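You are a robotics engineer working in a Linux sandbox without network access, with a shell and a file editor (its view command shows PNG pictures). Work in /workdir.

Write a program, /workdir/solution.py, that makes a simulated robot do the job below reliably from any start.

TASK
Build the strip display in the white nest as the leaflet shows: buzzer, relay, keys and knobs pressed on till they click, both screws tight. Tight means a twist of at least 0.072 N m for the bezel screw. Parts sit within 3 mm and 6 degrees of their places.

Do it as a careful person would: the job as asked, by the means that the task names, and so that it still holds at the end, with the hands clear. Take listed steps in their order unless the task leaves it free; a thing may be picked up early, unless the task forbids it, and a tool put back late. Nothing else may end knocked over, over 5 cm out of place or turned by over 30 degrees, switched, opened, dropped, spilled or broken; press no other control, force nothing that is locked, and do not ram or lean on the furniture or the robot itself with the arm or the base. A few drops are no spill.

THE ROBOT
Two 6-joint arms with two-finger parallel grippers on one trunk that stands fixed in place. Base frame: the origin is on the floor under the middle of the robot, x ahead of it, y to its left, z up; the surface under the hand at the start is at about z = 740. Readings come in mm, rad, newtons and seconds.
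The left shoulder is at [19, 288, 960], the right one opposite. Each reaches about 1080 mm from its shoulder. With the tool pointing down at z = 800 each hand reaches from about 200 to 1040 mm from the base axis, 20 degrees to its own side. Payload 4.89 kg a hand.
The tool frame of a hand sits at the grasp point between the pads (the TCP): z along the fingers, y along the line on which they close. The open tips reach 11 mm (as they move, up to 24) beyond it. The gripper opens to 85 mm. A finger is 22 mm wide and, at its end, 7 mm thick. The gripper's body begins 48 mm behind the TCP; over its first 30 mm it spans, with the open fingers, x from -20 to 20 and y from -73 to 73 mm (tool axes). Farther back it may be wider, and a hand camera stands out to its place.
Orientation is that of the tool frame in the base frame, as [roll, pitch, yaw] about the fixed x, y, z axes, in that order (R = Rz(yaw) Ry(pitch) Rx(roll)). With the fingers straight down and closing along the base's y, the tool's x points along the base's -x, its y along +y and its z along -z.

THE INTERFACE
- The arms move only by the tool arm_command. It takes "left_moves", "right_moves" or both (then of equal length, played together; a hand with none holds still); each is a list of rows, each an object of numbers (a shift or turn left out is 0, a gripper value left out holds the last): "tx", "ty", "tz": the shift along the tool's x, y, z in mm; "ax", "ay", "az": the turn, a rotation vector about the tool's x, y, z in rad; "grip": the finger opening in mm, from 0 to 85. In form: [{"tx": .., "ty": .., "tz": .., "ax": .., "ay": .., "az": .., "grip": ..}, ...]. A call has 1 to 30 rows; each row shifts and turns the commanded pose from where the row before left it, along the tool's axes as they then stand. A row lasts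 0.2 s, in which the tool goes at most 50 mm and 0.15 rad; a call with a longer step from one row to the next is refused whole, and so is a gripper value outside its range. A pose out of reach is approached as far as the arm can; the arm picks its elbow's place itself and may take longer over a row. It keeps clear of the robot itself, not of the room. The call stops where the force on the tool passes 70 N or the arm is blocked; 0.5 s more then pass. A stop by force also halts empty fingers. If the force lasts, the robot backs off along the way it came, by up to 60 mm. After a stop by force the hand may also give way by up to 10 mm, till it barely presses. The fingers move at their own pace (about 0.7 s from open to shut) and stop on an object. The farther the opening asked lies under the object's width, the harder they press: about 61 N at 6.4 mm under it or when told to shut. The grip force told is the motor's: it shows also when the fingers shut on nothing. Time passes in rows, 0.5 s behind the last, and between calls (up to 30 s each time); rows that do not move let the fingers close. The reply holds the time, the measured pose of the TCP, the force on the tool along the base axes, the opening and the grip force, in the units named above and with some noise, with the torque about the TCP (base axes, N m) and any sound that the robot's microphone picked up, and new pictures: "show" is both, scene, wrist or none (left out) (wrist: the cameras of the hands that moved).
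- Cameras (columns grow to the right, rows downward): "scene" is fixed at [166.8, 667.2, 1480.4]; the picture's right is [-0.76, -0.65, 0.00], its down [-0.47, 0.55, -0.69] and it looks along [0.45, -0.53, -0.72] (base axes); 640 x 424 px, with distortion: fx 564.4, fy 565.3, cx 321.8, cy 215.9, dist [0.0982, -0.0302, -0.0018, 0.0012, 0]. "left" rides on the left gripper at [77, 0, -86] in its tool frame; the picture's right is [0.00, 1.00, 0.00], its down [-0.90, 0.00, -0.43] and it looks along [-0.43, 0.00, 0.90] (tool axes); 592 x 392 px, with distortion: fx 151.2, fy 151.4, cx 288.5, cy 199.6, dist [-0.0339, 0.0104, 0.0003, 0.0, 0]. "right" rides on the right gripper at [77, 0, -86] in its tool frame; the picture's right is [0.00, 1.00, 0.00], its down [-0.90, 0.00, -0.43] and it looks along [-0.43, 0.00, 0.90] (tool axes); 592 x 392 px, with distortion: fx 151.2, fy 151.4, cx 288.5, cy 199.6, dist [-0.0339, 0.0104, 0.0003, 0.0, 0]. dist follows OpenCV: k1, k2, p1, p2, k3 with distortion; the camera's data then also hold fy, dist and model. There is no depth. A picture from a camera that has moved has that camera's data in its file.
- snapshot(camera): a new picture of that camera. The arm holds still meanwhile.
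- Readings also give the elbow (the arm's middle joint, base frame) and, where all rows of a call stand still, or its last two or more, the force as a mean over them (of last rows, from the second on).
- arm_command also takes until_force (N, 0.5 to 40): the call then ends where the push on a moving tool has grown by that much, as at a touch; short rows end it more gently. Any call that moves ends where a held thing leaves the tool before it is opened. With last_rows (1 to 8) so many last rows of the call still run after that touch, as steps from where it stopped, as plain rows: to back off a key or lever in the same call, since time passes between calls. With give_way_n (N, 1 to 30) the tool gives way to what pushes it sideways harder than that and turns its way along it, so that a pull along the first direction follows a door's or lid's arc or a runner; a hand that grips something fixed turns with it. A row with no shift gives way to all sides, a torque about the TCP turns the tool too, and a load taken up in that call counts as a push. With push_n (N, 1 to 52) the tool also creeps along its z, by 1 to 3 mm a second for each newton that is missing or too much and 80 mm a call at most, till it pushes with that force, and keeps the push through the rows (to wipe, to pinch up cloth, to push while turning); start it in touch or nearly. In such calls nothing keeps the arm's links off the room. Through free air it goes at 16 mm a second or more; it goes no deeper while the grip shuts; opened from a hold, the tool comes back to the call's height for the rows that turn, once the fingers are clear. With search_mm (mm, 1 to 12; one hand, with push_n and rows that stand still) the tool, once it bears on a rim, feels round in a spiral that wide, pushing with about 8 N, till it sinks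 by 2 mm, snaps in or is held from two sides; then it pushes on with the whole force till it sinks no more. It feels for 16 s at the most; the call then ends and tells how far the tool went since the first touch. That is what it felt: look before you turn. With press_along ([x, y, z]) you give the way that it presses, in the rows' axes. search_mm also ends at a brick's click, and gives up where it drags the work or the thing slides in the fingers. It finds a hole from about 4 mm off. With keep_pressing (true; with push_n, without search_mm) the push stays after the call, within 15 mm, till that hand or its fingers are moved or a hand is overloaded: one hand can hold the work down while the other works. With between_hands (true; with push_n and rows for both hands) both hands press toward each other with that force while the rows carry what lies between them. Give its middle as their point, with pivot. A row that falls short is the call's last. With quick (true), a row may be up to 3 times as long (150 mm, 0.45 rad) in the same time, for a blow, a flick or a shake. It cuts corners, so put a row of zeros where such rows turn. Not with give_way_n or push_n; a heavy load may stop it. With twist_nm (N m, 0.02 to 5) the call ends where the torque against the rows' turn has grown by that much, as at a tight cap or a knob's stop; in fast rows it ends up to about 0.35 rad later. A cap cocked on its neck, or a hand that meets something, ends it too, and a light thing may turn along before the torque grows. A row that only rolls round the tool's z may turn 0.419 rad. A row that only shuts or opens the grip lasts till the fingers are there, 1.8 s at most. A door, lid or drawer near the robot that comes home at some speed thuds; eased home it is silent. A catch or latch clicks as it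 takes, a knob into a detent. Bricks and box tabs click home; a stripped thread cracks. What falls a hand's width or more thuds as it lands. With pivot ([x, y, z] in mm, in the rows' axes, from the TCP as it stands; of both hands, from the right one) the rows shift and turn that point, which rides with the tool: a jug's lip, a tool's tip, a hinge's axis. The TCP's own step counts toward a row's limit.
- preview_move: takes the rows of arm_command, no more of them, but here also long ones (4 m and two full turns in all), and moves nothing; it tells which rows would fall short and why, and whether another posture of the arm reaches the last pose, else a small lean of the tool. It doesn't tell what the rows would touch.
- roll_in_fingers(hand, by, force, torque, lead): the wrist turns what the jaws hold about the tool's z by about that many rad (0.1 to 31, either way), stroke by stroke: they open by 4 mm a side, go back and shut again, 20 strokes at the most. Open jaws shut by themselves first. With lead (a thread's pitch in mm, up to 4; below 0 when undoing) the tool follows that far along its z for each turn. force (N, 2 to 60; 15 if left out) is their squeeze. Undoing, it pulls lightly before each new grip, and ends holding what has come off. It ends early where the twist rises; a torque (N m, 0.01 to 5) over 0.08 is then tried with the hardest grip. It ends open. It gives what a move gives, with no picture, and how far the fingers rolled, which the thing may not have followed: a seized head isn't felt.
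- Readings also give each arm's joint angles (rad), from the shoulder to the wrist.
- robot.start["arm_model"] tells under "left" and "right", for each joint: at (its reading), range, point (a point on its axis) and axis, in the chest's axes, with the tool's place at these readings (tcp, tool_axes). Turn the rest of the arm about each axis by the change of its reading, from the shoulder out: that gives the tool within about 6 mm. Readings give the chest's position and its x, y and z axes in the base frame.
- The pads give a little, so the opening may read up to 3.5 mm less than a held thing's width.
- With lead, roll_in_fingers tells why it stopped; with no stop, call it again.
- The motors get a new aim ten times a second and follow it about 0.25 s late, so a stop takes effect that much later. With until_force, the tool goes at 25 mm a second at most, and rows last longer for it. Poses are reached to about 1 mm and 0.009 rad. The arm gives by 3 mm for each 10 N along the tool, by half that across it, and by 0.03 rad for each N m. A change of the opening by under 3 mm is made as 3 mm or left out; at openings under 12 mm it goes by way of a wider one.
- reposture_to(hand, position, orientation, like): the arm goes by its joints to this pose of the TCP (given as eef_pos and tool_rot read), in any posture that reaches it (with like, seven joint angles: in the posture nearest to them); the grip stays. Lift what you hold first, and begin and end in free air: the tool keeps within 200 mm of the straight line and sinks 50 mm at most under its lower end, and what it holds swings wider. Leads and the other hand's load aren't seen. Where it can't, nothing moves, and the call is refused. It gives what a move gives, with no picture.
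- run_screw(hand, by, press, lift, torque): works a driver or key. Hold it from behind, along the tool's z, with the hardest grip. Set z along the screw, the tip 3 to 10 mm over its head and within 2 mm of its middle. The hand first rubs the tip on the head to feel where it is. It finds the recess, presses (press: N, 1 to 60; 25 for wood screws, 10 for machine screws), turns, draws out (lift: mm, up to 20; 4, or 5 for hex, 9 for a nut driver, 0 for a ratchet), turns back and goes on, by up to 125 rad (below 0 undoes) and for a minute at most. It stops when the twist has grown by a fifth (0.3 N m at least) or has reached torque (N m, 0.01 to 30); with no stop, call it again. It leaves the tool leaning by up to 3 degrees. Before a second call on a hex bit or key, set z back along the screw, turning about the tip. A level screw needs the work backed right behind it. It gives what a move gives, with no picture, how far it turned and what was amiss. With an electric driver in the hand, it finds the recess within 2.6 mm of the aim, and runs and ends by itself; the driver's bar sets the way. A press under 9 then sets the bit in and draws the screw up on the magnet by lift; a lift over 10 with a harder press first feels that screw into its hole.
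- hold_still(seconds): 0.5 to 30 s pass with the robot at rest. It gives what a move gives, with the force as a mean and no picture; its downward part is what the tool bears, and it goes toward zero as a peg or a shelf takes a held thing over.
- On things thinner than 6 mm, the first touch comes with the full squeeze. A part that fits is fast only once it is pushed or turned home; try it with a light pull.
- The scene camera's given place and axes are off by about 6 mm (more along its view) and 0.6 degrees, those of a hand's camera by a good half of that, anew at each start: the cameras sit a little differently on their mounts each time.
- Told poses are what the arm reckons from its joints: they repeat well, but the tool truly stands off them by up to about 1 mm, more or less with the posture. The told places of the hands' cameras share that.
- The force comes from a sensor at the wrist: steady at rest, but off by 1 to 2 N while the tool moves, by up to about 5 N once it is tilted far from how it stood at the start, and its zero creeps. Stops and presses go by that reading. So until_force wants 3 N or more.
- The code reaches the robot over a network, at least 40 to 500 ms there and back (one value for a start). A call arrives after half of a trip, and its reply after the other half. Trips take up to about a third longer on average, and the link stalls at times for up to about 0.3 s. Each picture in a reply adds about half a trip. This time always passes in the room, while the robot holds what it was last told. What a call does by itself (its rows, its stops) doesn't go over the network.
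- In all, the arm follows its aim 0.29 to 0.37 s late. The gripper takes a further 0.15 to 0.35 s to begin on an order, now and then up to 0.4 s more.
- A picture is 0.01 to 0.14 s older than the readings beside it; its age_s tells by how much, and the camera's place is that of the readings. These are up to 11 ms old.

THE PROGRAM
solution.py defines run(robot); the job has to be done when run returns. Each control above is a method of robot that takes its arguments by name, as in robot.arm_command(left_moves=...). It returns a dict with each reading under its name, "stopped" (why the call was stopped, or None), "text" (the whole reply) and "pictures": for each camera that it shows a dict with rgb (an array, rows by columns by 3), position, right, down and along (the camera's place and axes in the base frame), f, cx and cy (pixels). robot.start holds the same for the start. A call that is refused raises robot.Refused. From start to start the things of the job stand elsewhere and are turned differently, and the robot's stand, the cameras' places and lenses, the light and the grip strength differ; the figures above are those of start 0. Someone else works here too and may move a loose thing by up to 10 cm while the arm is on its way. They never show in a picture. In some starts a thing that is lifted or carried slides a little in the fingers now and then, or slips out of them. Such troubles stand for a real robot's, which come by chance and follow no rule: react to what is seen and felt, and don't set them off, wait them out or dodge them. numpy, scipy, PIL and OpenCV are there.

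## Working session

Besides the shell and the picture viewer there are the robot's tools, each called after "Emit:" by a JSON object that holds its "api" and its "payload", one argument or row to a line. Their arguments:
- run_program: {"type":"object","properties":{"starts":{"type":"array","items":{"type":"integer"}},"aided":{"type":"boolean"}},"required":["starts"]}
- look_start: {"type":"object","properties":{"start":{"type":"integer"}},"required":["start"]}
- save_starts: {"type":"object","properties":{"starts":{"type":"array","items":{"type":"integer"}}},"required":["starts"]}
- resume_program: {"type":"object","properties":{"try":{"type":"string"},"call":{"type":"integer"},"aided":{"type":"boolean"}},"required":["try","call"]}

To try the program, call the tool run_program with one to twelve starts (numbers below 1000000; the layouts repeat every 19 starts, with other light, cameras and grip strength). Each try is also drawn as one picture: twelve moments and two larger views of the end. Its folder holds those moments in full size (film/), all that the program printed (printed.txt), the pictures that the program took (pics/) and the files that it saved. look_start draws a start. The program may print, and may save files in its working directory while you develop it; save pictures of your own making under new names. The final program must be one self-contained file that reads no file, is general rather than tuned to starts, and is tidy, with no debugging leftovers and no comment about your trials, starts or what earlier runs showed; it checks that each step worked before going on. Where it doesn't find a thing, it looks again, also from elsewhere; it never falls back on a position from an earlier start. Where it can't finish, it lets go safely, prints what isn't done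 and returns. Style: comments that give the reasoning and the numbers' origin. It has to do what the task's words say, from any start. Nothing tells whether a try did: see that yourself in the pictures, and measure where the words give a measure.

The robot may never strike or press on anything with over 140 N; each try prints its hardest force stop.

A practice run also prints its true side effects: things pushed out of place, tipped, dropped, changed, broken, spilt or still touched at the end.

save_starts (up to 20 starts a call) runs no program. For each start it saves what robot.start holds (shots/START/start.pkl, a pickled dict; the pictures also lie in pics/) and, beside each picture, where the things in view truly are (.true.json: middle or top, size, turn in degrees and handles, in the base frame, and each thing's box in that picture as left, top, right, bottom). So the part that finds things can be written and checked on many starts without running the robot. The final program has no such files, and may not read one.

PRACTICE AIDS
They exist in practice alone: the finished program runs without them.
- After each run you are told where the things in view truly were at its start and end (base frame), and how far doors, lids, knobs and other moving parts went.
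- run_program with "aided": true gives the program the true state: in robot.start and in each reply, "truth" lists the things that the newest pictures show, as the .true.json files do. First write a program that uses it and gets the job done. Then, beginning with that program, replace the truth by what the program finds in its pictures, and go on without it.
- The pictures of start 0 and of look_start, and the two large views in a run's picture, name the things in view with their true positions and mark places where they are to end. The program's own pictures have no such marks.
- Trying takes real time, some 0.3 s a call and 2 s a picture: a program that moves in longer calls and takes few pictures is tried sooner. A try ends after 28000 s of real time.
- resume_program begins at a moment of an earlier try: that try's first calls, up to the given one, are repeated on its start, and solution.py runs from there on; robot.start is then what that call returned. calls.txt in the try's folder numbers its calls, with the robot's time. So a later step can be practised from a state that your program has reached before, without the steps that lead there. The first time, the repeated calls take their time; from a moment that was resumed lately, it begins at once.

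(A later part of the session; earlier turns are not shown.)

Emit:
{"api": "run_program", "payload": {
  "starts": [41,42,43,48,51,30,31,33]
}}

```text
start 41: the program ran to its end; ended at 905 s after 304 calls; force stops 1, the hardest at 168 N; side effects: none; picture: runs/035_start41/film.png
truly, at the start (base frame, mm): rear housing middle [751.0, 226.0, 755.0], turned -169.0 degrees; circuit board middle [572.0, 198.0, 757.0], turned -97.0 degrees; orange spacer middle [491.0, 29.0, 745.0], turned 100.0 degrees; orange spacer middle [399.0, -167.0, 745.0], turned -153.0 degrees; orange spacer middle [409.0, -220.0, 745.0], turned -27.0 degrees; orange spacer middle [570.0, -285.0, 745.0], turned 54.0 degrees; screen module middle [481.0, -504.0, 744.0], turned -11.0 degrees; front bezel middle [419.0, 46.0, 752.0], turned 83.0 degrees; round buzzer middle [650.0, 149.0, 745.0], turned -162.0 degrees; yellow relay middle [502.0, -167.0, 745.0], turned -115.0 degrees; red key cap middle [397.0, -396.0, 745.0], turned -8.0 degrees; blue key cap middle [698.0, -47.0, 745.0], turned 83.0 degrees; white key cap middle [467.0, -277.0, 745.0], turned 128.0 degrees; bezel screw middle [516.0, -282.0, 743.0], turned -114.0 degrees; bezel screw middle [492.0, -216.0, 743.0], turned 98.0 degrees; silver knob middle [670.0, 36.0, 747.0], turned -110.0 degrees
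truly, at the end (base frame, mm): rear housing middle [553.0, 98.0, 761.0], turned -137.0 degrees; circuit board middle [547.0, 97.0, 772.0], turned -137.0 degrees; orange spacer middle [490.0, -32.0, 746.0], turned 44.0 degrees; orange spacer middle [399.0, -167.0, 745.0], turned -153.0 degrees; orange spacer middle [409.0, -220.0, 745.0], turned -27.0 degrees; orange spacer middle [570.0, -285.0, 745.0], turned 54.0 degrees; screen module middle [481.0, -504.0, 744.0], turned -11.0 degrees; front bezel middle [417.0, 46.0, 752.0], turned 82.0 degrees; round buzzer middle [587.0, 131.0, 762.0], turned 148.0 degrees; yellow relay middle [568.0, 114.0, 762.0], turned -136.0 degrees; red key cap middle [519.0, 54.0, 774.0], turned -166.0 degrees; blue key cap middle [503.0, 71.0, 768.0], turned 142.0 degrees; white key cap middle [719.0, -150.0, 746.0], turned -66.0 degrees; bezel screw middle [516.0, -282.0, 743.0], turned -114.0 degrees; bezel screw middle [492.0, -216.0, 743.0], turned 98.0 degrees; silver knob middle [670.0, 36.0, 747.0], turned -110.0 degrees
#211 Again, since the spacer doesn't go onto its seat.
#232 Again, since the spacer doesn't go onto its seat.
#252 Again, since the spacer doesn't go onto its seat.
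#272 Again, since the spacer doesn't go onto its seat.
#283 Again, since the work doesn't show as it should.
#285 Again, since the arm fell short of its aim.
#286 Again, since the arm fell short of its aim.
#288 Again, since the arm fell short of its aim.
#289 Again, since the arm fell short of its aim.
#291 Again, since the arm fell short of its aim.
#291 Stopped, since it went wrong ten times. Not done: the spacer at -70, -15 mm from the strip's middle, and the 10 steps after it.
#292 Again, since the arm fell short of its aim.
#295 Again, since the arm fell short of its aim.
#296 Again, since the arm fell short of its aim.
#299 Again, since something lies in the way.

start 42: the program ran to its end; ended at 1142 s after 415 calls; force stops 1, the hardest at 218 N; side effects: none; picture: runs/035_start42/film.png
truly, at the start (base frame, mm): rear housing middle [738.0, 308.0, 755.0], turned 97.0 degrees; circuit board middle [597.0, 230.0, 757.0], turned -86.0 degrees; orange spacer middle [748.0, 141.0, 745.0], turned -18.0 degrees; orange spacer middle [536.0, 85.0, 745.0], turned 159.0 degrees; orange spacer middle [743.0, -67.0, 745.0], turned -91.0 degrees; orange spacer middle [701.0, 112.0, 745.0], turned 39.0 degrees; screen module middle [482.0, -142.0, 744.0], turned -165.0 degrees; front bezel middle [509.0, 266.0, 752.0], turned -90.0 degrees; round buzzer middle [450.0, 215.0, 745.0], turned 145.0 degrees; yellow relay middle [531.0, 53.0, 745.0], turned -13.0 degrees; red key cap middle [558.0, -366.0, 745.0], turned -50.0 degrees; blue key cap middle [571.0, -163.0, 745.0], turned -31.0 degrees; white key cap middle [549.0, -35.0, 745.0], turned 132.0 degrees; bezel screw middle [569.0, -261.0, 743.0], turned 99.0 degrees; bezel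 screw middle [458.0, -251.0, 743.0], turned -55.0 degrees; silver knob middle [439.0, -38.0, 747.0], turned 22.0 degrees
truly, at the end (base frame, mm): rear housing middle [635.0, -44.0, 767.0], turned -90.0 degrees; circuit board middle [634.0, -51.0, 778.0], turned -90.0 degrees; screen module middle [635.0, -31.0, 778.0], turned 90.0 degrees; front bezel middle [635.0, -51.0, 773.0], turned -90.0 degrees; red key cap middle [646.0, -101.0, 777.0], turned -120.0 degrees; blue key cap middle [622.0, -101.0, 777.0], turned -139.0 degrees; white key cap middle [634.0, -118.0, 777.0], turned -104.0 degrees; bezel screw middle [635.0, 62.0, 779.0], turned -26.0 degrees; bezel screw middle [635.0, -162.0, 779.0], turned 16.0 degrees; silver knob middle [634.0, 41.0, 793.0], turned 7.0 degrees; silver knob middle [634.0, -143.0, 793.0], turned -174.0 degrees
#271 Again, since stopped in row 1 (right hand): the force on the tool passed its limit at 218 N (the readings are from after the stop)
#280 Again, since something lies in the way.
#281 Again, since the screw has left the fingers.
#362 A screw is tight: the clutch has clicked, and 0.118 N m stayed on the bit.
#379 A screw is tight: the clutch has clicked, and 0.140 N m stayed on the bit.
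#414 The strip display is built.

start 43: the program ran to its end; ended at 1126 s after 389 calls; force stops 0; side effects: none; picture: runs/035_start43/film.png
truly, at the start (base frame, mm): rear housing middle [699.0, 401.0, 755.0], turned 102.0 degrees; circuit board middle [583.0, 426.0, 757.0], turned -83.0 degrees; orange spacer middle [523.0, 192.0, 745.0], turned 117.0 degrees; orange spacer middle [434.0, 211.0, 745.0], turned 101.0 degrees; orange spacer middle [431.0, -8.0, 745.0], turned -141.0 degrees; orange spacer middle [508.0, -264.0, 745.0], turned 119.0 degrees; screen module middle [741.0, 40.0, 744.0], turned 106.0 degrees; front bezel middle [503.0, 439.0, 752.0], turned -90.0 degrees; round buzzer middle [454.0, 164.0, 745.0], turned 118.0 degrees; yellow relay middle [518.0, 274.0, 745.0], turned 35.0 degrees; red key cap middle [739.0, 230.0, 745.0], turned -52.0 degrees; blue key cap middle [494.0, 85.0, 745.0], turned 158.0 degrees; white key cap middle [470.0, -2.0, 745.0], turned 17.0 degrees; bezel screw middle [551.0, 150.0, 743.0], turned -69.0 degrees; bezel screw middle [407.0, 127.0, 743.0], turned -146.0 degrees; silver knob middle [538.0, 26.0, 747.0], turned 164.0 degrees
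truly, at the end (base frame, mm): screen module middle [635.0, 119.0, 778.0], turned 90.0 degrees; front bezel middle [635.0, 100.0, 773.0], turned -90.0 degrees; red key cap middle [646.0, 50.0, 777.0], turned 87.0 degrees; blue key cap middle [622.0, 50.0, 777.0], turned -45.0 degrees; white key cap middle [634.0, 33.0, 777.0], turned 168.0 degrees; bezel screw middle [634.0, 212.0, 779.0], turned 10.0 degrees; silver knob middle [634.0, 192.0, 793.0], turned 178.0 degrees; silver knob middle [634.0, 8.0, 793.0], turned -40.0 degrees
#339 A screw is tight: the clutch has clicked, and 0.096 N m stayed on the bit.
#354 A screw is tight: the clutch has clicked, and 0.124 N m stayed on the bit.
#388 The strip display is built.

start 48: the program ran to its end; ended at 340 s after 134 calls; force stops 0; side effects: none; picture: runs/035_start48/film.png
truly, at the start (base frame, mm): rear housing middle [640.0, 418.0, 755.0], turned -101.0 degrees; circuit board middle [550.0, 320.0, 757.0], turned -89.0 degrees; orange spacer middle [686.0, -21.0, 745.0], turned 131.0 degrees; orange spacer middle [697.0, -58.0, 745.0], turned 151.0 degrees; orange spacer middle [371.0, 204.0, 745.0], turned -159.0 degrees; orange spacer middle [661.0, 27.0, 745.0], turned 175.0 degrees; screen module middle [503.0, -430.0, 744.0], turned -28.0 degrees; front bezel middle [447.0, 194.0, 752.0], turned -93.0 degrees; round buzzer middle [400.0, -38.0, 745.0], turned -66.0 degrees; yellow relay middle [479.0, 13.0, 745.0], turned -164.0 degrees; red key cap middle [492.0, -172.0, 745.0], turned 1.0 degrees; blue key cap middle [594.0, -392.0, 745.0], turned 136.0 degrees; white key cap middle [351.0, 135.0, 745.0], turned 66.0 degrees; bezel screw middle [547.0, -223.0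, 743.0], turned 80.0 degrees; bezel screw middle [515.0, -105.0, 743.0], turned -123.0 degrees; silver knob middle [451.0, -58.0, 747.0], turned -96.0 degrees
truly, at the end (base frame, mm): rear housing middle [585.0, 6.0, 767.0], turned -90.0 degrees; circuit board middle [584.0, 1.0, 778.0], turned -90.0 degrees; orange spacer middle [686.0, -21.0, 745.0], turned 131.0 degrees; orange spacer middle [697.0, -58.0, 745.0], turned 151.0 degrees; orange spacer middle [371.0, 204.0, 745.0], turned -159.0 degrees; orange spacer middle [661.0, 27.0, 745.0], turned 175.0 degrees; screen module middle [503.0, -430.0, 744.0], turned -28.0 degrees; front bezel middle [447.0, 194.0, 752.0], turned -93.0 degrees; round buzzer middle [584.0, 53.0, 768.0], turned -67.0 degrees; yellow relay middle [584.0, 28.0, 768.0], turned -90.0 degrees; red key cap middle [596.0, -49.0, 777.0], turned 163.0 degrees; blue key cap middle [594.0, -392.0, 745.0], turned 136.0 degrees; white key cap middle [351.0, 135.0, 745.0], turned 66.0 degrees; bezel screw middle [547.0, -223.0, 743.0], turned 80.0 degrees; bezel screw middle [515.0, -105.0, 743.0], turned -123.0 degrees; silver knob middle [451.0, -58.0, 747.0], turned -96.0 degrees
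#95 Again, since the red key isn't where it was.
#133 Again, since no clear way.
#133 Again, since no clear way.
#133 Again, since no clear way.
#133 Again, since no clear way.
#133 Again, since no clear way.
#133 Again, since no clear way.
#133 Again, since no clear way.
#133 Again, since no clear way.
#133 Again, since no clear way.
#133 Again, since no clear way.
#133 Stopped, since it went wrong ten times. Not done: the blue key at 50, -12 mm from the strip's middle, and the 12 steps after it.

start 51: the program ran to its end; ended at 704 s after 227 calls; force stops 0; side effects: none; picture: runs/035_start51/film.png
truly, at the start (base frame, mm): rear housing middle [542.0, 277.0, 755.0], turned -67.0 degrees; circuit board middle [429.0, 357.0, 757.0], turned -88.0 degrees; orange spacer middle [586.0, 21.0, 745.0], turned 29.0 degrees; orange spacer middle [537.0, -106.0, 745.0], turned 68.0 degrees; orange spacer middle [244.0, 382.0, 745.0], turned 121.0 degrees; orange spacer middle [327.0, -58.0, 745.0], turned -69.0 degrees; screen module middle [311.0, -358.0, 744.0], turned -15.0 degrees; front bezel middle [304.0, 313.0, 752.0], turned -93.0 degrees; round buzzer middle [244.0, 228.0, 745.0], turned 18.0 degrees; yellow relay middle [247.0, 48.0, 745.0], turned 104.0 degrees; red key cap middle [375.0, -255.0, 745.0], turned -29.0 degrees; blue key cap middle [498.0, -15.0, 745.0], turned 140.0 degrees; white key cap middle [349.0, 120.0, 745.0], turned 148.0 degrees; bezel screw middle [280.0, -32.0, 743.0], turned -160.0 degrees; bezel screw middle [241.0, -276.0, 743.0], turned -67.0 degrees; silver knob middle [549.0, -38.0, 747.0], turned 138.0 degrees
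truly, at the end (base frame, mm): rear housing middle [435.0, 6.0, 767.0], turned -90.0 degrees; circuit board middle [434.0, 1.0, 778.0], turned -90.0 degrees; orange spacer middle [586.0, 21.0, 745.0], turned 29.0 degrees; orange spacer middle [537.0, -106.0, 745.0], turned 68.0 degrees; orange spacer middle [244.0, 382.0, 745.0], turned 121.0 degrees; orange spacer middle [327.0, -58.0, 745.0], turned -69.0 degrees; screen module middle [311.0, -358.0, 744.0], turned -15.0 degrees; front bezel middle [304.0, 313.0, 752.0], turned -93.0 degrees; round buzzer middle [434.0, 53.0, 768.0], turned 74.0 degrees; yellow relay middle [434.0, 28.0, 768.0], turned 90.0 degrees; red key cap middle [446.0, -49.0, 777.0], turned 89.0 degrees; blue key cap middle [537.0, 173.0, 752.0], turned -88.0 degrees; white key cap middle [349.0, 120.0, 745.0], turned 148.0 degrees; bezel screw middle [275.0, -109.0, 743.0], turned -86.0 degrees; bezel screw middle [241.0, -276.0, 743.0], turned -67.0 degrees; silver knob middle [549.0, -38.0, 747.0], turned 138.0 degrees
truly, parts that move: way bar (green end pushed in: it drives in; red: o slides from -5 (shut) to 5 (open) mm: 5 at the start, 5 to 5 on the way, 5 at the end
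#97 Again, since the relay has left the fingers.
#182 Again, since the blue key has left the fingers.
#191 Again, since the fingers didn't shut on the blue key.
#193 Again, since the blue key can't be gripped where it is.
#195 Again, since the blue key can't be gripped where it is.
#197 Again, since the blue key can't be gripped where it is.
#199 Again, since the blue key can't be gripped where it is.
#201 Again, since the blue key can't be gripped where it is.
#203 Again, since the blue key can't be gripped where it is.
#205 Again, since the blue key can't be gripped where it is.
#207 Again, since the blue key can't be gripped where it is.
#207 Stopped, since it went wrong ten times. Not done: the blue key at 50, -12 mm from the strip's middle, and the 12 steps after it.
#209 Again, since the blue key can't be gripped where it is.
#211 Again, since the blue key can't be gripped where it is.
#213 Again, since the blue key can't be gripped where it is.
#215 Again, since the blue key can't be gripped where it is.
#217 Again, since the blue key can't be gripped where it is.
#219 Again, since the blue key can't be gripped where it is.
#221 Again, since the blue key can't be gripped where it is.
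#223 Again, since the blue key can't be gripped where it is.
#225 Again, since the blue key can't be gripped where it is.
#227 Again, since the blue key can't be gripped where it is.
#227 The hand isn't clear, since it went wrong ten times.

start 30: the program ran to its end; ended at 992 s after 389 calls; force stops 0; side effects: none; picture: runs/035_start30/film.png
truly, at the start (base frame, mm): rear housing middle [717.0, 374.0, 755.0], turned 86.0 degrees; circuit board middle [612.0, 366.0, 757.0], turned -74.0 degrees; orange spacer middle [456.0, -248.0, 745.0], turned -4.0 degrees; orange spacer middle [476.0, 50.0, 745.0], turned 16.0 degrees; orange spacer middle [736.0, 209.0, 745.0], turned -172.0 degrees; orange spacer middle [502.0, -60.0, 745.0], turned -79.0 degrees; screen module middle [531.0, -359.0, 744.0], turned 63.0 degrees; front bezel middle [475.0, 387.0, 752.0], turned 93.0 degrees; round buzzer middle [754.0, 84.0, 745.0], turned -83.0 degrees; yellow relay middle [760.0, 19.0, 745.0], turned 45.0 degrees; red key cap middle [526.0, -14.0, 745.0], turned -173.0 degrees; blue key cap middle [499.0, 194.0, 745.0], turned -149.0 degrees; white key cap middle [535.0, 132.0, 745.0], turned -49.0 degrees; bezel screw middle [522.0, 23.0, 743.0], turned -104.0 degrees; bezel screw middle [476.0, -136.0, 743.0], turned 178.0 degrees; silver knob middle [467.0, 109.0, 747.0], turned -8.0 degrees
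truly, at the end (base frame, mm): rear housing middle [635.0, 56.0, 767.0], turned -90.0 degrees; circuit board middle [635.0, 50.0, 778.0], turned -91.0 degrees; screen module middle [636.0, 69.0, 778.0], turned 89.0 degrees; front bezel middle [636.0, 50.0, 773.0], turned -90.0 degrees; red key cap middle [646.0, 0.0, 777.0], turned 96.0 degrees; blue key cap middle [622.0, 0.0, 777.0], turned 120.0 degrees; white key cap middle [634.0, -17.0, 777.0], turned 120.0 degrees; bezel screw middle [635.0, 162.0, 779.0], turned -11.0 degrees; bezel screw middle [635.0, -62.0, 779.0], turned 134.0 degrees; silver knob middle [634.0, -42.0, 793.0], turned 5.0 degrees; silver knob middle [636.0, 142.0, 793.0], turned 74.0 degrees
#334 A screw is tight: the clutch has clicked, and 0.129 N m stayed on the bit.
#349 A screw is tight: the clutch has clicked, and 0.088 N m stayed on the bit.
#388 The strip display is built.

start 31: the program ran to its end; ended at 1015 s after 314 calls; force stops 0; side effects: none; picture: runs/035_start31/film.png
truly, at the start (base frame, mm): rear housing middle [652.0, 279.0, 755.0], turned -78.0 degrees; circuit board middle [550.0, 227.0, 757.0], turned -82.0 degrees; orange spacer middle [660.0, 77.0, 745.0], turned -3.0 degrees; orange spacer middle [471.0, -387.0, 745.0], turned -109.0 degrees; orange spacer middle [504.0, -177.0, 745.0], turned -163.0 degrees; orange spacer middle [505.0, -258.0, 745.0], turned 100.0 degrees; screen module middle [559.0, -270.0, 744.0], turned -81.0 degrees; front bezel middle [441.0, 319.0, 752.0], turned 91.0 degrees; round buzzer middle [686.0, 7.0, 745.0], turned -42.0 degrees; yellow relay middle [401.0, -156.0, 745.0], turned 52.0 degrees; red key cap middle [416.0, -212.0, 745.0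], turned 27.0 degrees; blue key cap middle [477.0, -62.0, 745.0], turned 34.0 degrees; white key cap middle [653.0, -148.0, 745.0], turned 63.0 degrees; bezel screw middle [455.0, 116.0, 743.0], turned -98.0 degrees; bezel screw middle [629.0, -314.0, 743.0], turned -16.0 degrees; silver knob middle [497.0, 14.0, 747.0], turned -73.0 degrees
truly, at the end (base frame, mm): rear housing middle [585.0, -43.0, 767.0], turned -90.0 degrees; circuit board middle [584.0, -49.0, 778.0], turned -90.0 degrees; orange spacer middle [660.0, 77.0, 745.0], turned -3.0 degrees; orange spacer middle [504.0, -177.0, 745.0], turned -163.0 degrees; orange spacer middle [505.0, -258.0, 745.0], turned 100.0 degrees; screen module middle [559.0, -270.0, 744.0], turned -81.0 degrees; front bezel middle [441.0, 319.0, 752.0], turned 91.0 degrees; round buzzer middle [584.0, 3.0, 768.0], turned -131.0 degrees; yellow relay middle [584.0, -22.0, 768.0], turned 89.0 degrees; red key cap middle [596.0, -99.0, 777.0], turned -134.0 degrees; blue key cap middle [477.0, -62.0, 745.0], turned 34.0 degrees; white key cap middle [653.0, -148.0, 745.0], turned 63.0 degrees; bezel screw middle [455.0, 116.0, 743.0], turned -98.0 degrees; bezel screw middle [629.0, -314.0, 743.0], turned -16.0 degrees; silver knob middle [497.0, 14.0, 747.0], turned -73.0 degrees; silver knob middle [683.0, -53.0, 747.0], turned -25.0 degrees
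#118 Again, since the fingers met something beside the blue key.
#124 Again, since the fingers met something beside the blue key.
#167 Again, since the fingers met something beside the blue key.
#172 Again, since the fingers met something beside the blue key.
#213 Again, since the fingers met something beside the blue key.
#218 Again, since the fingers met something beside the blue key.
#260 Again, since the fingers met something beside the blue key.
#266 Again, since the fingers met something beside the blue key.
#308 Again, since the fingers met something beside the blue key.
#313 Again, since the fingers met something beside the blue key.
#313 Stopped, since it went wrong ten times. Not done: the blue key at 50, -12 mm from the strip's middle, and the 12 steps after it.

start 33: the program ran to its end; ended at 1003 s after 391 calls; force stops 0; side effects: none; picture: runs/035_start33/film.png
truly, at the start (base frame, mm): rear housing middle [702.0, 255.0, 755.0], turned -101.0 degrees; circuit board middle [560.0, 259.0, 757.0], turned -92.0 degrees; orange spacer middle [442.0, -63.0, 745.0], turned -85.0 degrees; orange spacer middle [426.0, -216.0, 745.0], turned -62.0 degrees; orange spacer middle [718.0, 10.0, 745.0], turned -90.0 degrees; orange spacer middle [484.0, 92.0, 745.0], turned -131.0 degrees; screen module middle [583.0, -365.0, 744.0], turned -122.0 degrees; front bezel middle [440.0, 356.0, 752.0], turned 109.0 degrees; round buzzer middle [497.0, 17.0, 745.0], turned 77.0 degrees; yellow relay middle [434.0, 68.0, 745.0], turned -136.0 degrees; red key cap middle [527.0, -232.0, 745.0], turned -100.0 degrees; blue key cap middle [649.0, -109.0, 745.0], turned 39.0 degrees; white key cap middle [426.0, 117.0, 745.0], turned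 -64.0 degrees; bezel screw middle [506.0, -69.0, 743.0], turned -113.0 degrees; bezel screw middle [454.0, -422.0, 743.0], turned -145.0 degrees; silver knob middle [449.0, -112.0, 747.0], turned 157.0 degrees
truly, at the end (base frame, mm): rear housing middle [585.0, -44.0, 767.0], turned -90.0 degrees; circuit board middle [585.0, -51.0, 778.0], turned -90.0 degrees; screen module middle [585.0, -31.0, 778.0], turned -90.0 degrees; front bezel middle [585.0, -51.0, 773.0], turned -90.0 degrees; red key cap middle [596.0, -101.0, 777.0], turned -144.0 degrees; blue key cap middle [572.0, -101.0, 777.0], turned 165.0 degrees; white key cap middle [584.0, -118.0, 777.0], turned 119.0 degrees; bezel screw middle [585.0, 62.0, 779.0], turned -42.0 degrees; silver knob middle [585.0, 41.0, 793.0], turned 142.0 degrees; silver knob middle [584.0, -143.0, 793.0], turned -86.0 degrees
#338 A screw is tight: the clutch has clicked, and 0.106 N m stayed on the bit.
#353 A screw is tight: the clutch has clicked, and 0.101 N m stayed on the bit.
#390 The strip display is built.
```

```bash
cd /workdir; cat dev/s0_head.py dev/s4_arm.py dev/s5_room.py
```

```text
"""Builds the strip display in the white nest, in the leaflet's order.

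The hand cameras find every thing on the blue table, by its colour against the table's and then by laying
its edges on the pictures. Each move is checked against a model of the room. Each part is looked at twice
before it is gripped, and checked by depth, sound and picture once it is put on. Units: mm, rad, N."""

import math
from dataclasses import dataclass
from functools import cache, cached_property, partial
from itertools import product

import cv2
import numpy as np
from scipy import ndimage, optimize
from scipy.spatial.transform import Rotation

PI = math.pi


class Trouble(Exception):
    """A step didn't work as planned; it may be tried again."""


class Stuck(Exception):
    """A step can't be done."""


# ----------------------------------------------------------------------------------------------
# Rigid motions (4 x 4)
# ----------------------------------------------------------------------------------------------

def frame(shift=(0, 0, 0), turn=(0, 0, 0)):
    """The motion with that shift and that rotation vector."""
    T = np.eye(4)
    T[:3, :3] = cv2.Rodrigues(np.array(turn, float))[0]
    T[:3, 3] = shift
    return T


def at(x=0.0, y=0.0, z=0.0, yaw=0.0):
    return frame((x, y, z), (0, 0, yaw))


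def pitched(angle):
    return frame(turn=(0, angle, 0))


def inv(T):
    out = np.eye(4)
    out[:3, :3] = T[:3, :3].T
    out[:3, 3] = -T[:3, :3].T @ T[:3, 3]
    return out


def apply(T, points):
    return np.asarray(points, float) @ T[:3, :3].T + T[:3, 3]


def shifted(T, shift):
    """T moved along the base axes."""
    out = T.copy()
    out[:3, 3] += shift
    return out


def raised(T, height):
    return shifted(T, (0, 0, height))


def rotvec(T):
    return Rotation.from_matrix(T[:3, :3]).as_rotvec()


def heading(v):
    return math.atan2(v[1], v[0])


def wrap(angle, period=2 * PI):
    return (angle + period / 2) % period - period / 2


def size(v):
    return np.linalg.norm(v, axis=-1)


def unit(v):
    v = np.asarray(v, float)
    return v / np.maximum(size(v), 1e-9)[..., None]


def grid(middle, half, step, z):
    """Points on a level plane: x grows with the row, y with the column."""
    half = np.broadcast_to(half, 2)
    xs, ys = (middle[i] + np.arange(-half[i], half[i] + step / 2, step) for i in (0, 1))
    return np.stack(np.broadcast_arrays(xs[:, None], ys[None], float(z)), -1)


# ----------------------------------------------------------------------------------------------
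# An arm: its joints, its moves, its camera
# ----------------------------------------------------------------------------------------------

# Fingers straight down, closing along y, the camera on the side of -x.
DOWN = pitched(PI)

# The hand camera in the tool's axes as the robot's description gives it; calibration refines it.
TOLD_MOUNT = np.array([[0, -0.9024, -0.431, 76.8], [1, 0, 0, 0], [0, -0.431, 0.9024, -86.3], [0, 0, 0, 1]])
LINK_RADIUS = 66.0      # the arm's links are 58 mm thick at most; the rest is margin


@cache
def hand_balls(gap):
    """The hand as points and balls (x, y, z, radius) in the tool's axes: fingers, body, camera, flange."""
    points = np.vstack([box_points(box[:3], box[3:], 7 if box[5] > -20 else 14) for box in hand_shape(gap).boxes])
    balls = [(0, 0, -100, 44), (0, 0, -135, 44), (0, 0, -180, 55), (82, 0, -97, 32), (45, 0, -115, 25)]
    return np.vstack([np.c_[points, np.zeros(len(points))], balls])


def row_between(a, b):
    step = inv(a) @ b
    return dict(zip(("tx", "ty", "tz", "ax", "ay", "az"), map(float, np.r_[step[:3, 3], rotvec(step)])))


def poses_between(a, b, step=45.0, turn=0.14, extra_roll=0.0):
    """Poses on the straight way from a to b. The tool leans over by the shortest way and rolls about its
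    own z; extra_roll (a full turn) sends the roll round the other way."""
    z = (inv(a) @ b)[:3, 2]
    lean = unit(np.cross((0, 0, 1), z)) * math.acos(np.clip(z[2], -1, 1))
    roll = rotvec(inv(a @ frame(turn=lean)) @ b)[2] + extra_roll
    shift = b[:3, 3] - a[:3, 3]
    n = max(1, math.ceil(max(size(shift) / step, math.hypot(size(lean), roll) / turn)))
    return [shifted(a @ frame(turn=lean * k / n) @ at(yaw=roll * k / n), shift * k / n) for k in range(1, n + 1)]


class Arm:
    """All poses here are in a frame that both arms share: the told ones less this arm's offset."""

    def __init__(self, robot, side):
        self.robot, self.side = robot, side
        self.mount, self.offset = TOLD_MOUNT.copy(), np.zeros(3)
        self.load = self.hold = None        # the thing in the fingers, and its pose in the tool's axes
        self.lost = None                    # a part that has gone astray, about where it went
        self.sign = 1 if side == "left" else -1
        self.home = at(330, 700 * self.sign, 1100) @ DOWN       # well out of the other arm's way
        self.sounds = ""                    # all that was heard since this was last emptied
        self.mishaps = 0                    # moves that ended short, in the present step
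        model = robot.start["arm_model"][side]
        points, pitch, along = np.array(model["point"]), unit(model["axis"][1]), unit(model["tool_axes"][2])
        self.shoulder = points[0] + robot.start["chest position"]
        self.upper, self.fore = size(np.cross(points[3] - points[1], pitch)), size(points[4] - points[3])
        self.wrist = (points[4] - points[5]) @ pitch, size(np.cross(points[5] - model["tcp"], along))
        self.hand_length = (model["tcp"] - points[5]) @ along
        self.aside = (points[5] - points[0]) @ pitch
        self.take(robot.start)
        self.aim = self.pose        # the commanded pose, from which the next row starts

    def posture(self, poses):
        """For an array of tool poses, with the elbow up: by how many mm each is within easy reach, points along
        the links, and the last joint's angle."""
        along = poses[:, :3, 2]
        centre = poses[:, :3, 3] - self.hand_length * along
        x, y = (centre - self.shoulder)[:, :2].T
        swing = np.arctan2(y, x) - np.arcsin(np.clip(self.aside / np.hypot(x, y), -1, 1))
        out, pitch = np.c_[np.cos(swing), np.sin(swing), 0 * x], np.c_[-np.sin(swing), np.cos(swing), 0 * x]
        tilt = np.cross(along, pitch)
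        second = centre - self.wrist[1] * unit(tilt)
        first = second + self.wrist[0] * pitch
        far, high = ((first - self.shoulder) * out).sum(1), first[:, 2] - self.shoulder[2]
        cosine = (far ** 2 + high ** 2 - self.upper ** 2 - self.fore ** 2) / (2 * self.upper * self.fore)
        bend = np.arccos(np.clip(cosine, -1, 1))
        rise = np.arctan2(high, far) - np.arctan2(self.upper * np.sin(bend), self.fore + self.upper * np.cos(bend))
        fore = out * np.cos(rise)[:, None] + np.outer(np.sin(rise), (0, 0, 1))
        links = [centre, second, (first + second) / 2] + [first - k * self.fore * fore for k in np.linspace(0, 1, 8)]
        roll = np.arctan2((np.cross(tilt, poses[:, :3, 0]) * along).sum(1), -(tilt * poses[:, :3, 0]).sum(1))
        # Clear of the stretched and the folded elbow, the straight wrist and the last joint's stops (3.05), at
        # 200 mm to the rad. The other arm's shoulder and its home are in the way, too.
        spare = 200 * np.min([bend - 0.25, 2.7 - bend, size(tilt) - 0.35, 2.9 - abs(roll)], 0)
        spare = np.min([spare, far - 100, size((centre - self.shoulder * (1, -1, 1))[:, :2]) - 320,
                        self.sign * centre[:, 1] + 420], 0)
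        return spare, np.stack(links, 1), roll

    @property
    def pose(self):
        return shifted(self.told, -self.offset)

    def take(self, reply):
        """Keeps what a reply reads for this arm."""
        self.reply, self.gap = reply, reply[self.side + "_finger_gap"]
        self.force, self.moment = (np.array(reply[self.side + name]) for name in ("_wrist_force", "_moment"))
        self.told = frame(reply[self.side + "_eef_pos"],
                          Rotation.from_euler("xyz", reply[self.side + "_tool_rot"]).as_rotvec())
        self.squeeze = reply[self.side + "_gripper_force"]
        self.sounds += str(reply.get("heard") or "")
        picture = reply["pictures"].get(self.side)
        if picture is not None:
            # The picture tells its axes with a digit more than the tool's angles have.
            axes = np.array([picture["right"], picture["down"], picture["along"]], float).T
            self.told[:3, :3] = Rotation.from_matrix(axes @ TOLD_MOUNT[:3, :3].T).as_matrix()
            self.view = View(picture, self, self.told, self.gap)
        if self.load:
            self.load.pose = self.pose @ self.hold

    @property
    def clicked(self):
        return "snap" in self.sounds or "click" in self.sounds

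    def follow(self, poses, grip=None, grip_row=0, look=False, **options):
        """Sends the tool through these poses, a row each. Gives whether a touch ended that early."""
        poses = list(poses) + ([poses[-1]] if look else [])     # a picture is up to 0.14 s old: rest a row
        while poses:
            now, poses = poses[:30], poses[30:]
            rows = [row_between(a, b) for a, b in zip([self.aim] + now, now)]
            if grip is not None and 0 <= grip_row < len(rows):
                rows[grip_row]["grip"] = float(np.clip(grip, 0, 85))
            grip_row -= len(rows)
            show = {"show": "wrist"} if look and not poses else {}
            start = self.pose[:3, 3]
            far = size(now[-1][:3, 3] - start) > 15
            self.take(self.robot.arm_command(**{self.side + "_moves": rows}, **options, **show))
            self.aim, stop = now[-1].copy(), self.reply["stopped"]
            miss, turn = self.pose[:3, 3] - self.aim[:3, 3], rotvec(self.pose @ inv(self.aim))
            if stop or "push_n" in options or (not options and (size(miss) > 12 or size(turn) > 0.05)):
                self.resume()
                if stop and "left the tool" in stop and self.load:
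                    # The arm goes on for some 80 mm before it stops.
                    self.lost, self.load, back = self.load, None, start - self.pose[:3, 3]
                    self.lost.pose = shifted(self.lost.pose, unit(back) * min(size(back), 80))
                    raise Trouble(f"the {self.lost.kind} has left the fingers")
                if not options:
                    self.mishaps += 1
                    raise Trouble(stop or "the arm fell short of its aim")
                return bool(stop)
            if far and not options:
                # The arm stands within a step of its aim, on either side: lean the book-keeping toward it.
                self.aim[:3, 3] += (0.25 if size(miss) < 2 else 1) * miss
                self.aim[:3, :3] = (frame(turn=0.25 * turn) @ self.aim)[:3, :3]
        return False

    def resume(self):
        """After the robot has chosen its own end pose, the next row starts from there."""
        if size(rotvec(self.pose @ inv(self.aim))) > 0.012:
            self.aim = self.pose
        self.aim[:3, 3] = self.pose[:3, 3]

    def move(self, goal, step=45.0, **options):
        return self.follow(poses_between(self.aim, goal, step), **options)

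    def rise(self, height, step=45.0, **options):
        return self.move(raised(self.aim, height), step, **options)

    def feel_down(self, depth, force=6.0):
        """Goes down at 6 mm a second, by that much or till it touches. Gives whether it did."""
        before = self.force[2]
        # The sensor's noise sets a stop off below 5 N. A touch in the last rows comes too late to stop them.
        return self.rise(-depth, 1.2, until_force=force) or self.force[2] - before > 3

    def rest(self, rows=1, **options):
        return self.follow([self.aim] * rows, **options)

    def twist(self):
        """The torque about the plumb line, as a mean: a single reading scatters by 0.01 N m."""
        readings = []
        for _ in range(4):
            self.rest()
            readings.append(self.moment[2])
        return np.mean(readings)

    def push(self, force, rows=5, **options):
        """Pushes down with that force, and lets up again.

        Under a load the arm gives outward, by a fifth of what it gives upward; a push that leans toward the
        shoulder by as much comes out straight."""
        way = unit((self.shoulder - self.aim[:3, 3]) * (1, 1, 0)) * (0 if options else 0.18) - (0, 0, 1)
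        self.rest(rows, push_n=force, press_along=[float(v) for v in way @ self.aim[:3, :3]], **options)
        log("   push", round(force), self.clicked, self.force, round(self.pose[2, 3], 1), (self.reply["stopped"] or "")[30:90])
        if not self.reply["stopped"]:
            self.rise(6, 1.5, until_force=5)        # a stop by force sets the aim where the tool is


# ----------------------------------------------------------------------------------------------
# The room: what stands where, and ways through it
# ----------------------------------------------------------------------------------------------

ROOMY = 30.0        # a clearance counts up to this


class Room:
    def __init__(self, arms):
        self.arms, self.outline = arms, None
        self.large, self.small, self.built = [], [], []     # built: the nest and what is in it
        self.doubts = []        # (kind, place) wherever such a thing fitted badly or couldn't be taken

    @property
    def things(self):
        return self.large + self.small + self.built + [arm.load for arm in self.arms if arm.load]

    def get(self, kind):
        return next((thing for thing in self.built + self.large if thing.kind == kind), None)

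    def forget(self, thing):
        for group in (self.large, self.small, self.built):
            if thing in group:
                group.remove(thing)

    def doubt(self, thing):
        return sum(kind == thing.kind and size(place - thing.middle) < 25 for kind, place in self.doubts)

    def nearest(self, kind, point):
        """The nearest of the surest things of that kind, or None. A small one that is doubted twice doesn't count."""
        things = [thing for thing in self.large + [thing for thing in self.small if self.doubt(thing) < 2] if thing.kind == kind]
        return min(things, key=lambda thing: (self.doubt(thing), thing.hemmed, size(thing.middle - point)), default=None)

    def add(self, thing):
        """Notes a thing as resting on the table."""
        (self.small if thing.radius < 20 else self.large).append(thing)
        if thing.kind == "block" and not any(other.kind == "driver" for other in self.things):
            self.large.append(Thing("driver", thing.pose @ at(-DRIVER_X, 0, DRIVER_TIP)))

    def find_large(self, kind, views, **area):
        """Notes a large thing anew from these pictures; gives it, or None where they don't show it."""
        for old in [thing for thing in self.large if thing.kind == kind or (kind, thing.kind) == ("block", "driver")]:
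            self.forget(old)
        thing = find_large(kind, views, self.things, self.outline, **area)
        if thing:
            self.add(thing)
        return thing

    def see(self, view):
        """Brings the small things that the picture shows up to date. Gives the places of strange patches."""
        solid = [thing for thing in self.things if thing not in self.small]
        spots = [spot for spot in find_spots(view, solid, self.outline)
                 if view.slant(np.r_[spot.place, TABLE]) < 1.1 and size(spot.place) < 900]
        for thing in list(self.small):
            rim = np.r_[thing.middle[:2], TABLE] + [(9, 0, 0), (-9, 0, 0), (0, 9, 0), (0, -9, 0)]
            # A screw's shank is under two pixels wide from farther than 300 mm.
            plain = (size(thing.middle - view.eye) < (300 if thing.kind == "screw" else 600) and view.slant(rim).max() < 1
                     and view.shows(rim, [other for other in self.things if other is not thing]).all())
            if plain and not any(size(spot.place - thing.middle[:2]) < 14 for spot in spots):
                self.small.remove(thing)
        fresh = []
        for spot in sorted(spots, key=lambda spot: -spot.length * spot.width):
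            if spot.kind is None or any(size(spot.place - other.middle[:2]) < other.radius + 2 for other in fresh):
                continue
            distance = size(np.r_[spot.place, TABLE] - view.eye) * (3 if spot.cut > 0.1 else 1)
            old = [other for other in self.small if size(spot.place - other.middle[:2]) < 14 and other not in fresh]
            if any(distance > 1.4 * other.seen_from for other in old):
                fresh += old        # a better picture has placed it
                continue
            poses = postures(spot.kind, spot.place, spot.yaw)
            standing = spot.kind in SWITCHES and spot.length < 18
            fresh.append(Thing(spot.kind, poses[-1 if standing else 0], distance, spot.cut > 0.1))
            self.small = [other for other in self.small if other not in old] + fresh[-1:]
        log("   see", [(s.kind, *s.place.round().tolist(), round(s.length), round(s.width)) for s in spots if s.kind or s.strange])
        return [spot.place for spot in spots if spot.strange]

    def clearance(self, arm, poses, gap, skip=(), travel=False, spare=0.0):
        """For each tool pose, how far hand and arm stay from everything; -1 where the pose is out of reach.

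        In travel the load counts too, and the finger tips have to keep off the table like all the rest."""
        poses, balls = np.array(poses), hand_balls(round(gap))
        reach, links, _ = arm.posture(poses)
        easy = reach > spare
        least = np.where(easy, ROOMY, -1.0)
        poses, links = poses[easy], links[easy]
        if travel and arm.load:
            points = apply(arm.hold, box_points(*arm.load.shape.bounds, 10))
            balls = np.vstack([balls, np.c_[points, np.zeros(len(points))]])
        centres = np.concatenate([balls[:, :3] @ poses[:, :3, :3].transpose(0, 2, 1) + poses[:, None, :3, 3], links], 1)
        radii = np.r_[balls[:, 3], np.full(links.shape[1], LINK_RADIUS)]
        tips = np.r_[balls[:, 2] > -5, np.zeros(links.shape[1], bool)] & (not travel)
        room = np.where(tips, ROOMY, centres[..., 2] - radii - TABLE - (8 if travel else 0))
        # A wall rises behind the table, and the robot's own plate ends at x = 197, z = 800.
        room = np.minimum(room, self.outline[:, 2][self.outline[:, 0].argmax()] - centres[..., 0] - radii)
        room = np.minimum(room, np.maximum(centres[..., 0] - 200, centres[..., 2] - 805) - radii)
        for thing in self.large + self.small + self.built:
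            if thing in skip:
                continue
            corners = thing.corners
            rows = np.flatnonzero(box_distance(poses[:, :3, 3], corners.min(0), corners.max(0))
                                  < (900 if corners[:, 2].max() > TABLE + 60 else 330))
            i, j = np.nonzero(centres[rows, :, 2] - radii < corners[:, 2].max() + ROOMY)
            i = rows[i]
            close = box_distance(centres[i, j], corners.min(0), corners.max(0)) - radii[j] < ROOMY
            i, j = i[close], j[close]
            room[i, j] = np.minimum(room[i, j], thing.distance(centres[i, j]) - radii[j])
        least[easy] = np.minimum(room.min(1, initial=ROOMY), ROOMY)
        return least

    def route(self, arm, goal, gap, skip=()):
        """The tool poses of a way to the goal, in three legs: up, across as low as is clear, down. Or None."""
        start, gaps = arm.aim, {round(gap), round(arm.gap)}
        spare = min(arm.posture(start[None])[0][0], 0) - 6      # last corrections may have led past the easy reach
        for floor in (45, 60, 75, 90, 110, 135, 170, 210, 250, 290, 330):
            first, last = (raised(pose, max(0, TABLE + floor - pose[2, 3])) for pose in (start, goal))
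            for extra in (0, 2 * PI, -2 * PI):
                across = np.array([first] + poses_between(first, last, 15, 0.047, extra))
                if (abs(np.diff(arm.posture(across)[2])).max() > 1      # the last joint would pass its stop
                        or any(self.clearance(arm, across, g, skip, True, spare).min() < 12 for g in gaps)):
                    continue
                # The arm follows a third of a second late: a row of rest at a corner keeps it from cutting that.
                up = poses_between(start, first, 30) + [first] if first[2, 3] > start[2, 3] + 1 else []
                down = [last] + poses_between(last, goal, 30) if last[2, 3] > goal[2, 3] else []
                if not down or self.clearance(arm, down, gap, skip, bool(arm.load), spare).min() > 0:
                    return up, poses_between(first, last, extra_roll=extra), down
        return None

    def free_spots(self, near, reach):
        """Places on the table with that much room round them, those nearest to a point first."""
        points = grid((600, 0), (400, 480), 20, TABLE + 1).reshape(-1, 3)
        room = inward(self.outline, points)
        for thing in self.large + self.small + self.built:
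            # The hand is wider than its fingers, so tall things take more room.
            room = np.minimum(room, thing.distance(points) - (60 if thing.middle[2] > TABLE + 40 else 0))
        points, room = points[room > reach], room[room > reach]
        return points[np.argsort(size(points[:, :2] - near[:2]) - 3 * np.minimum(room, reach + 30))][:, :2]
```

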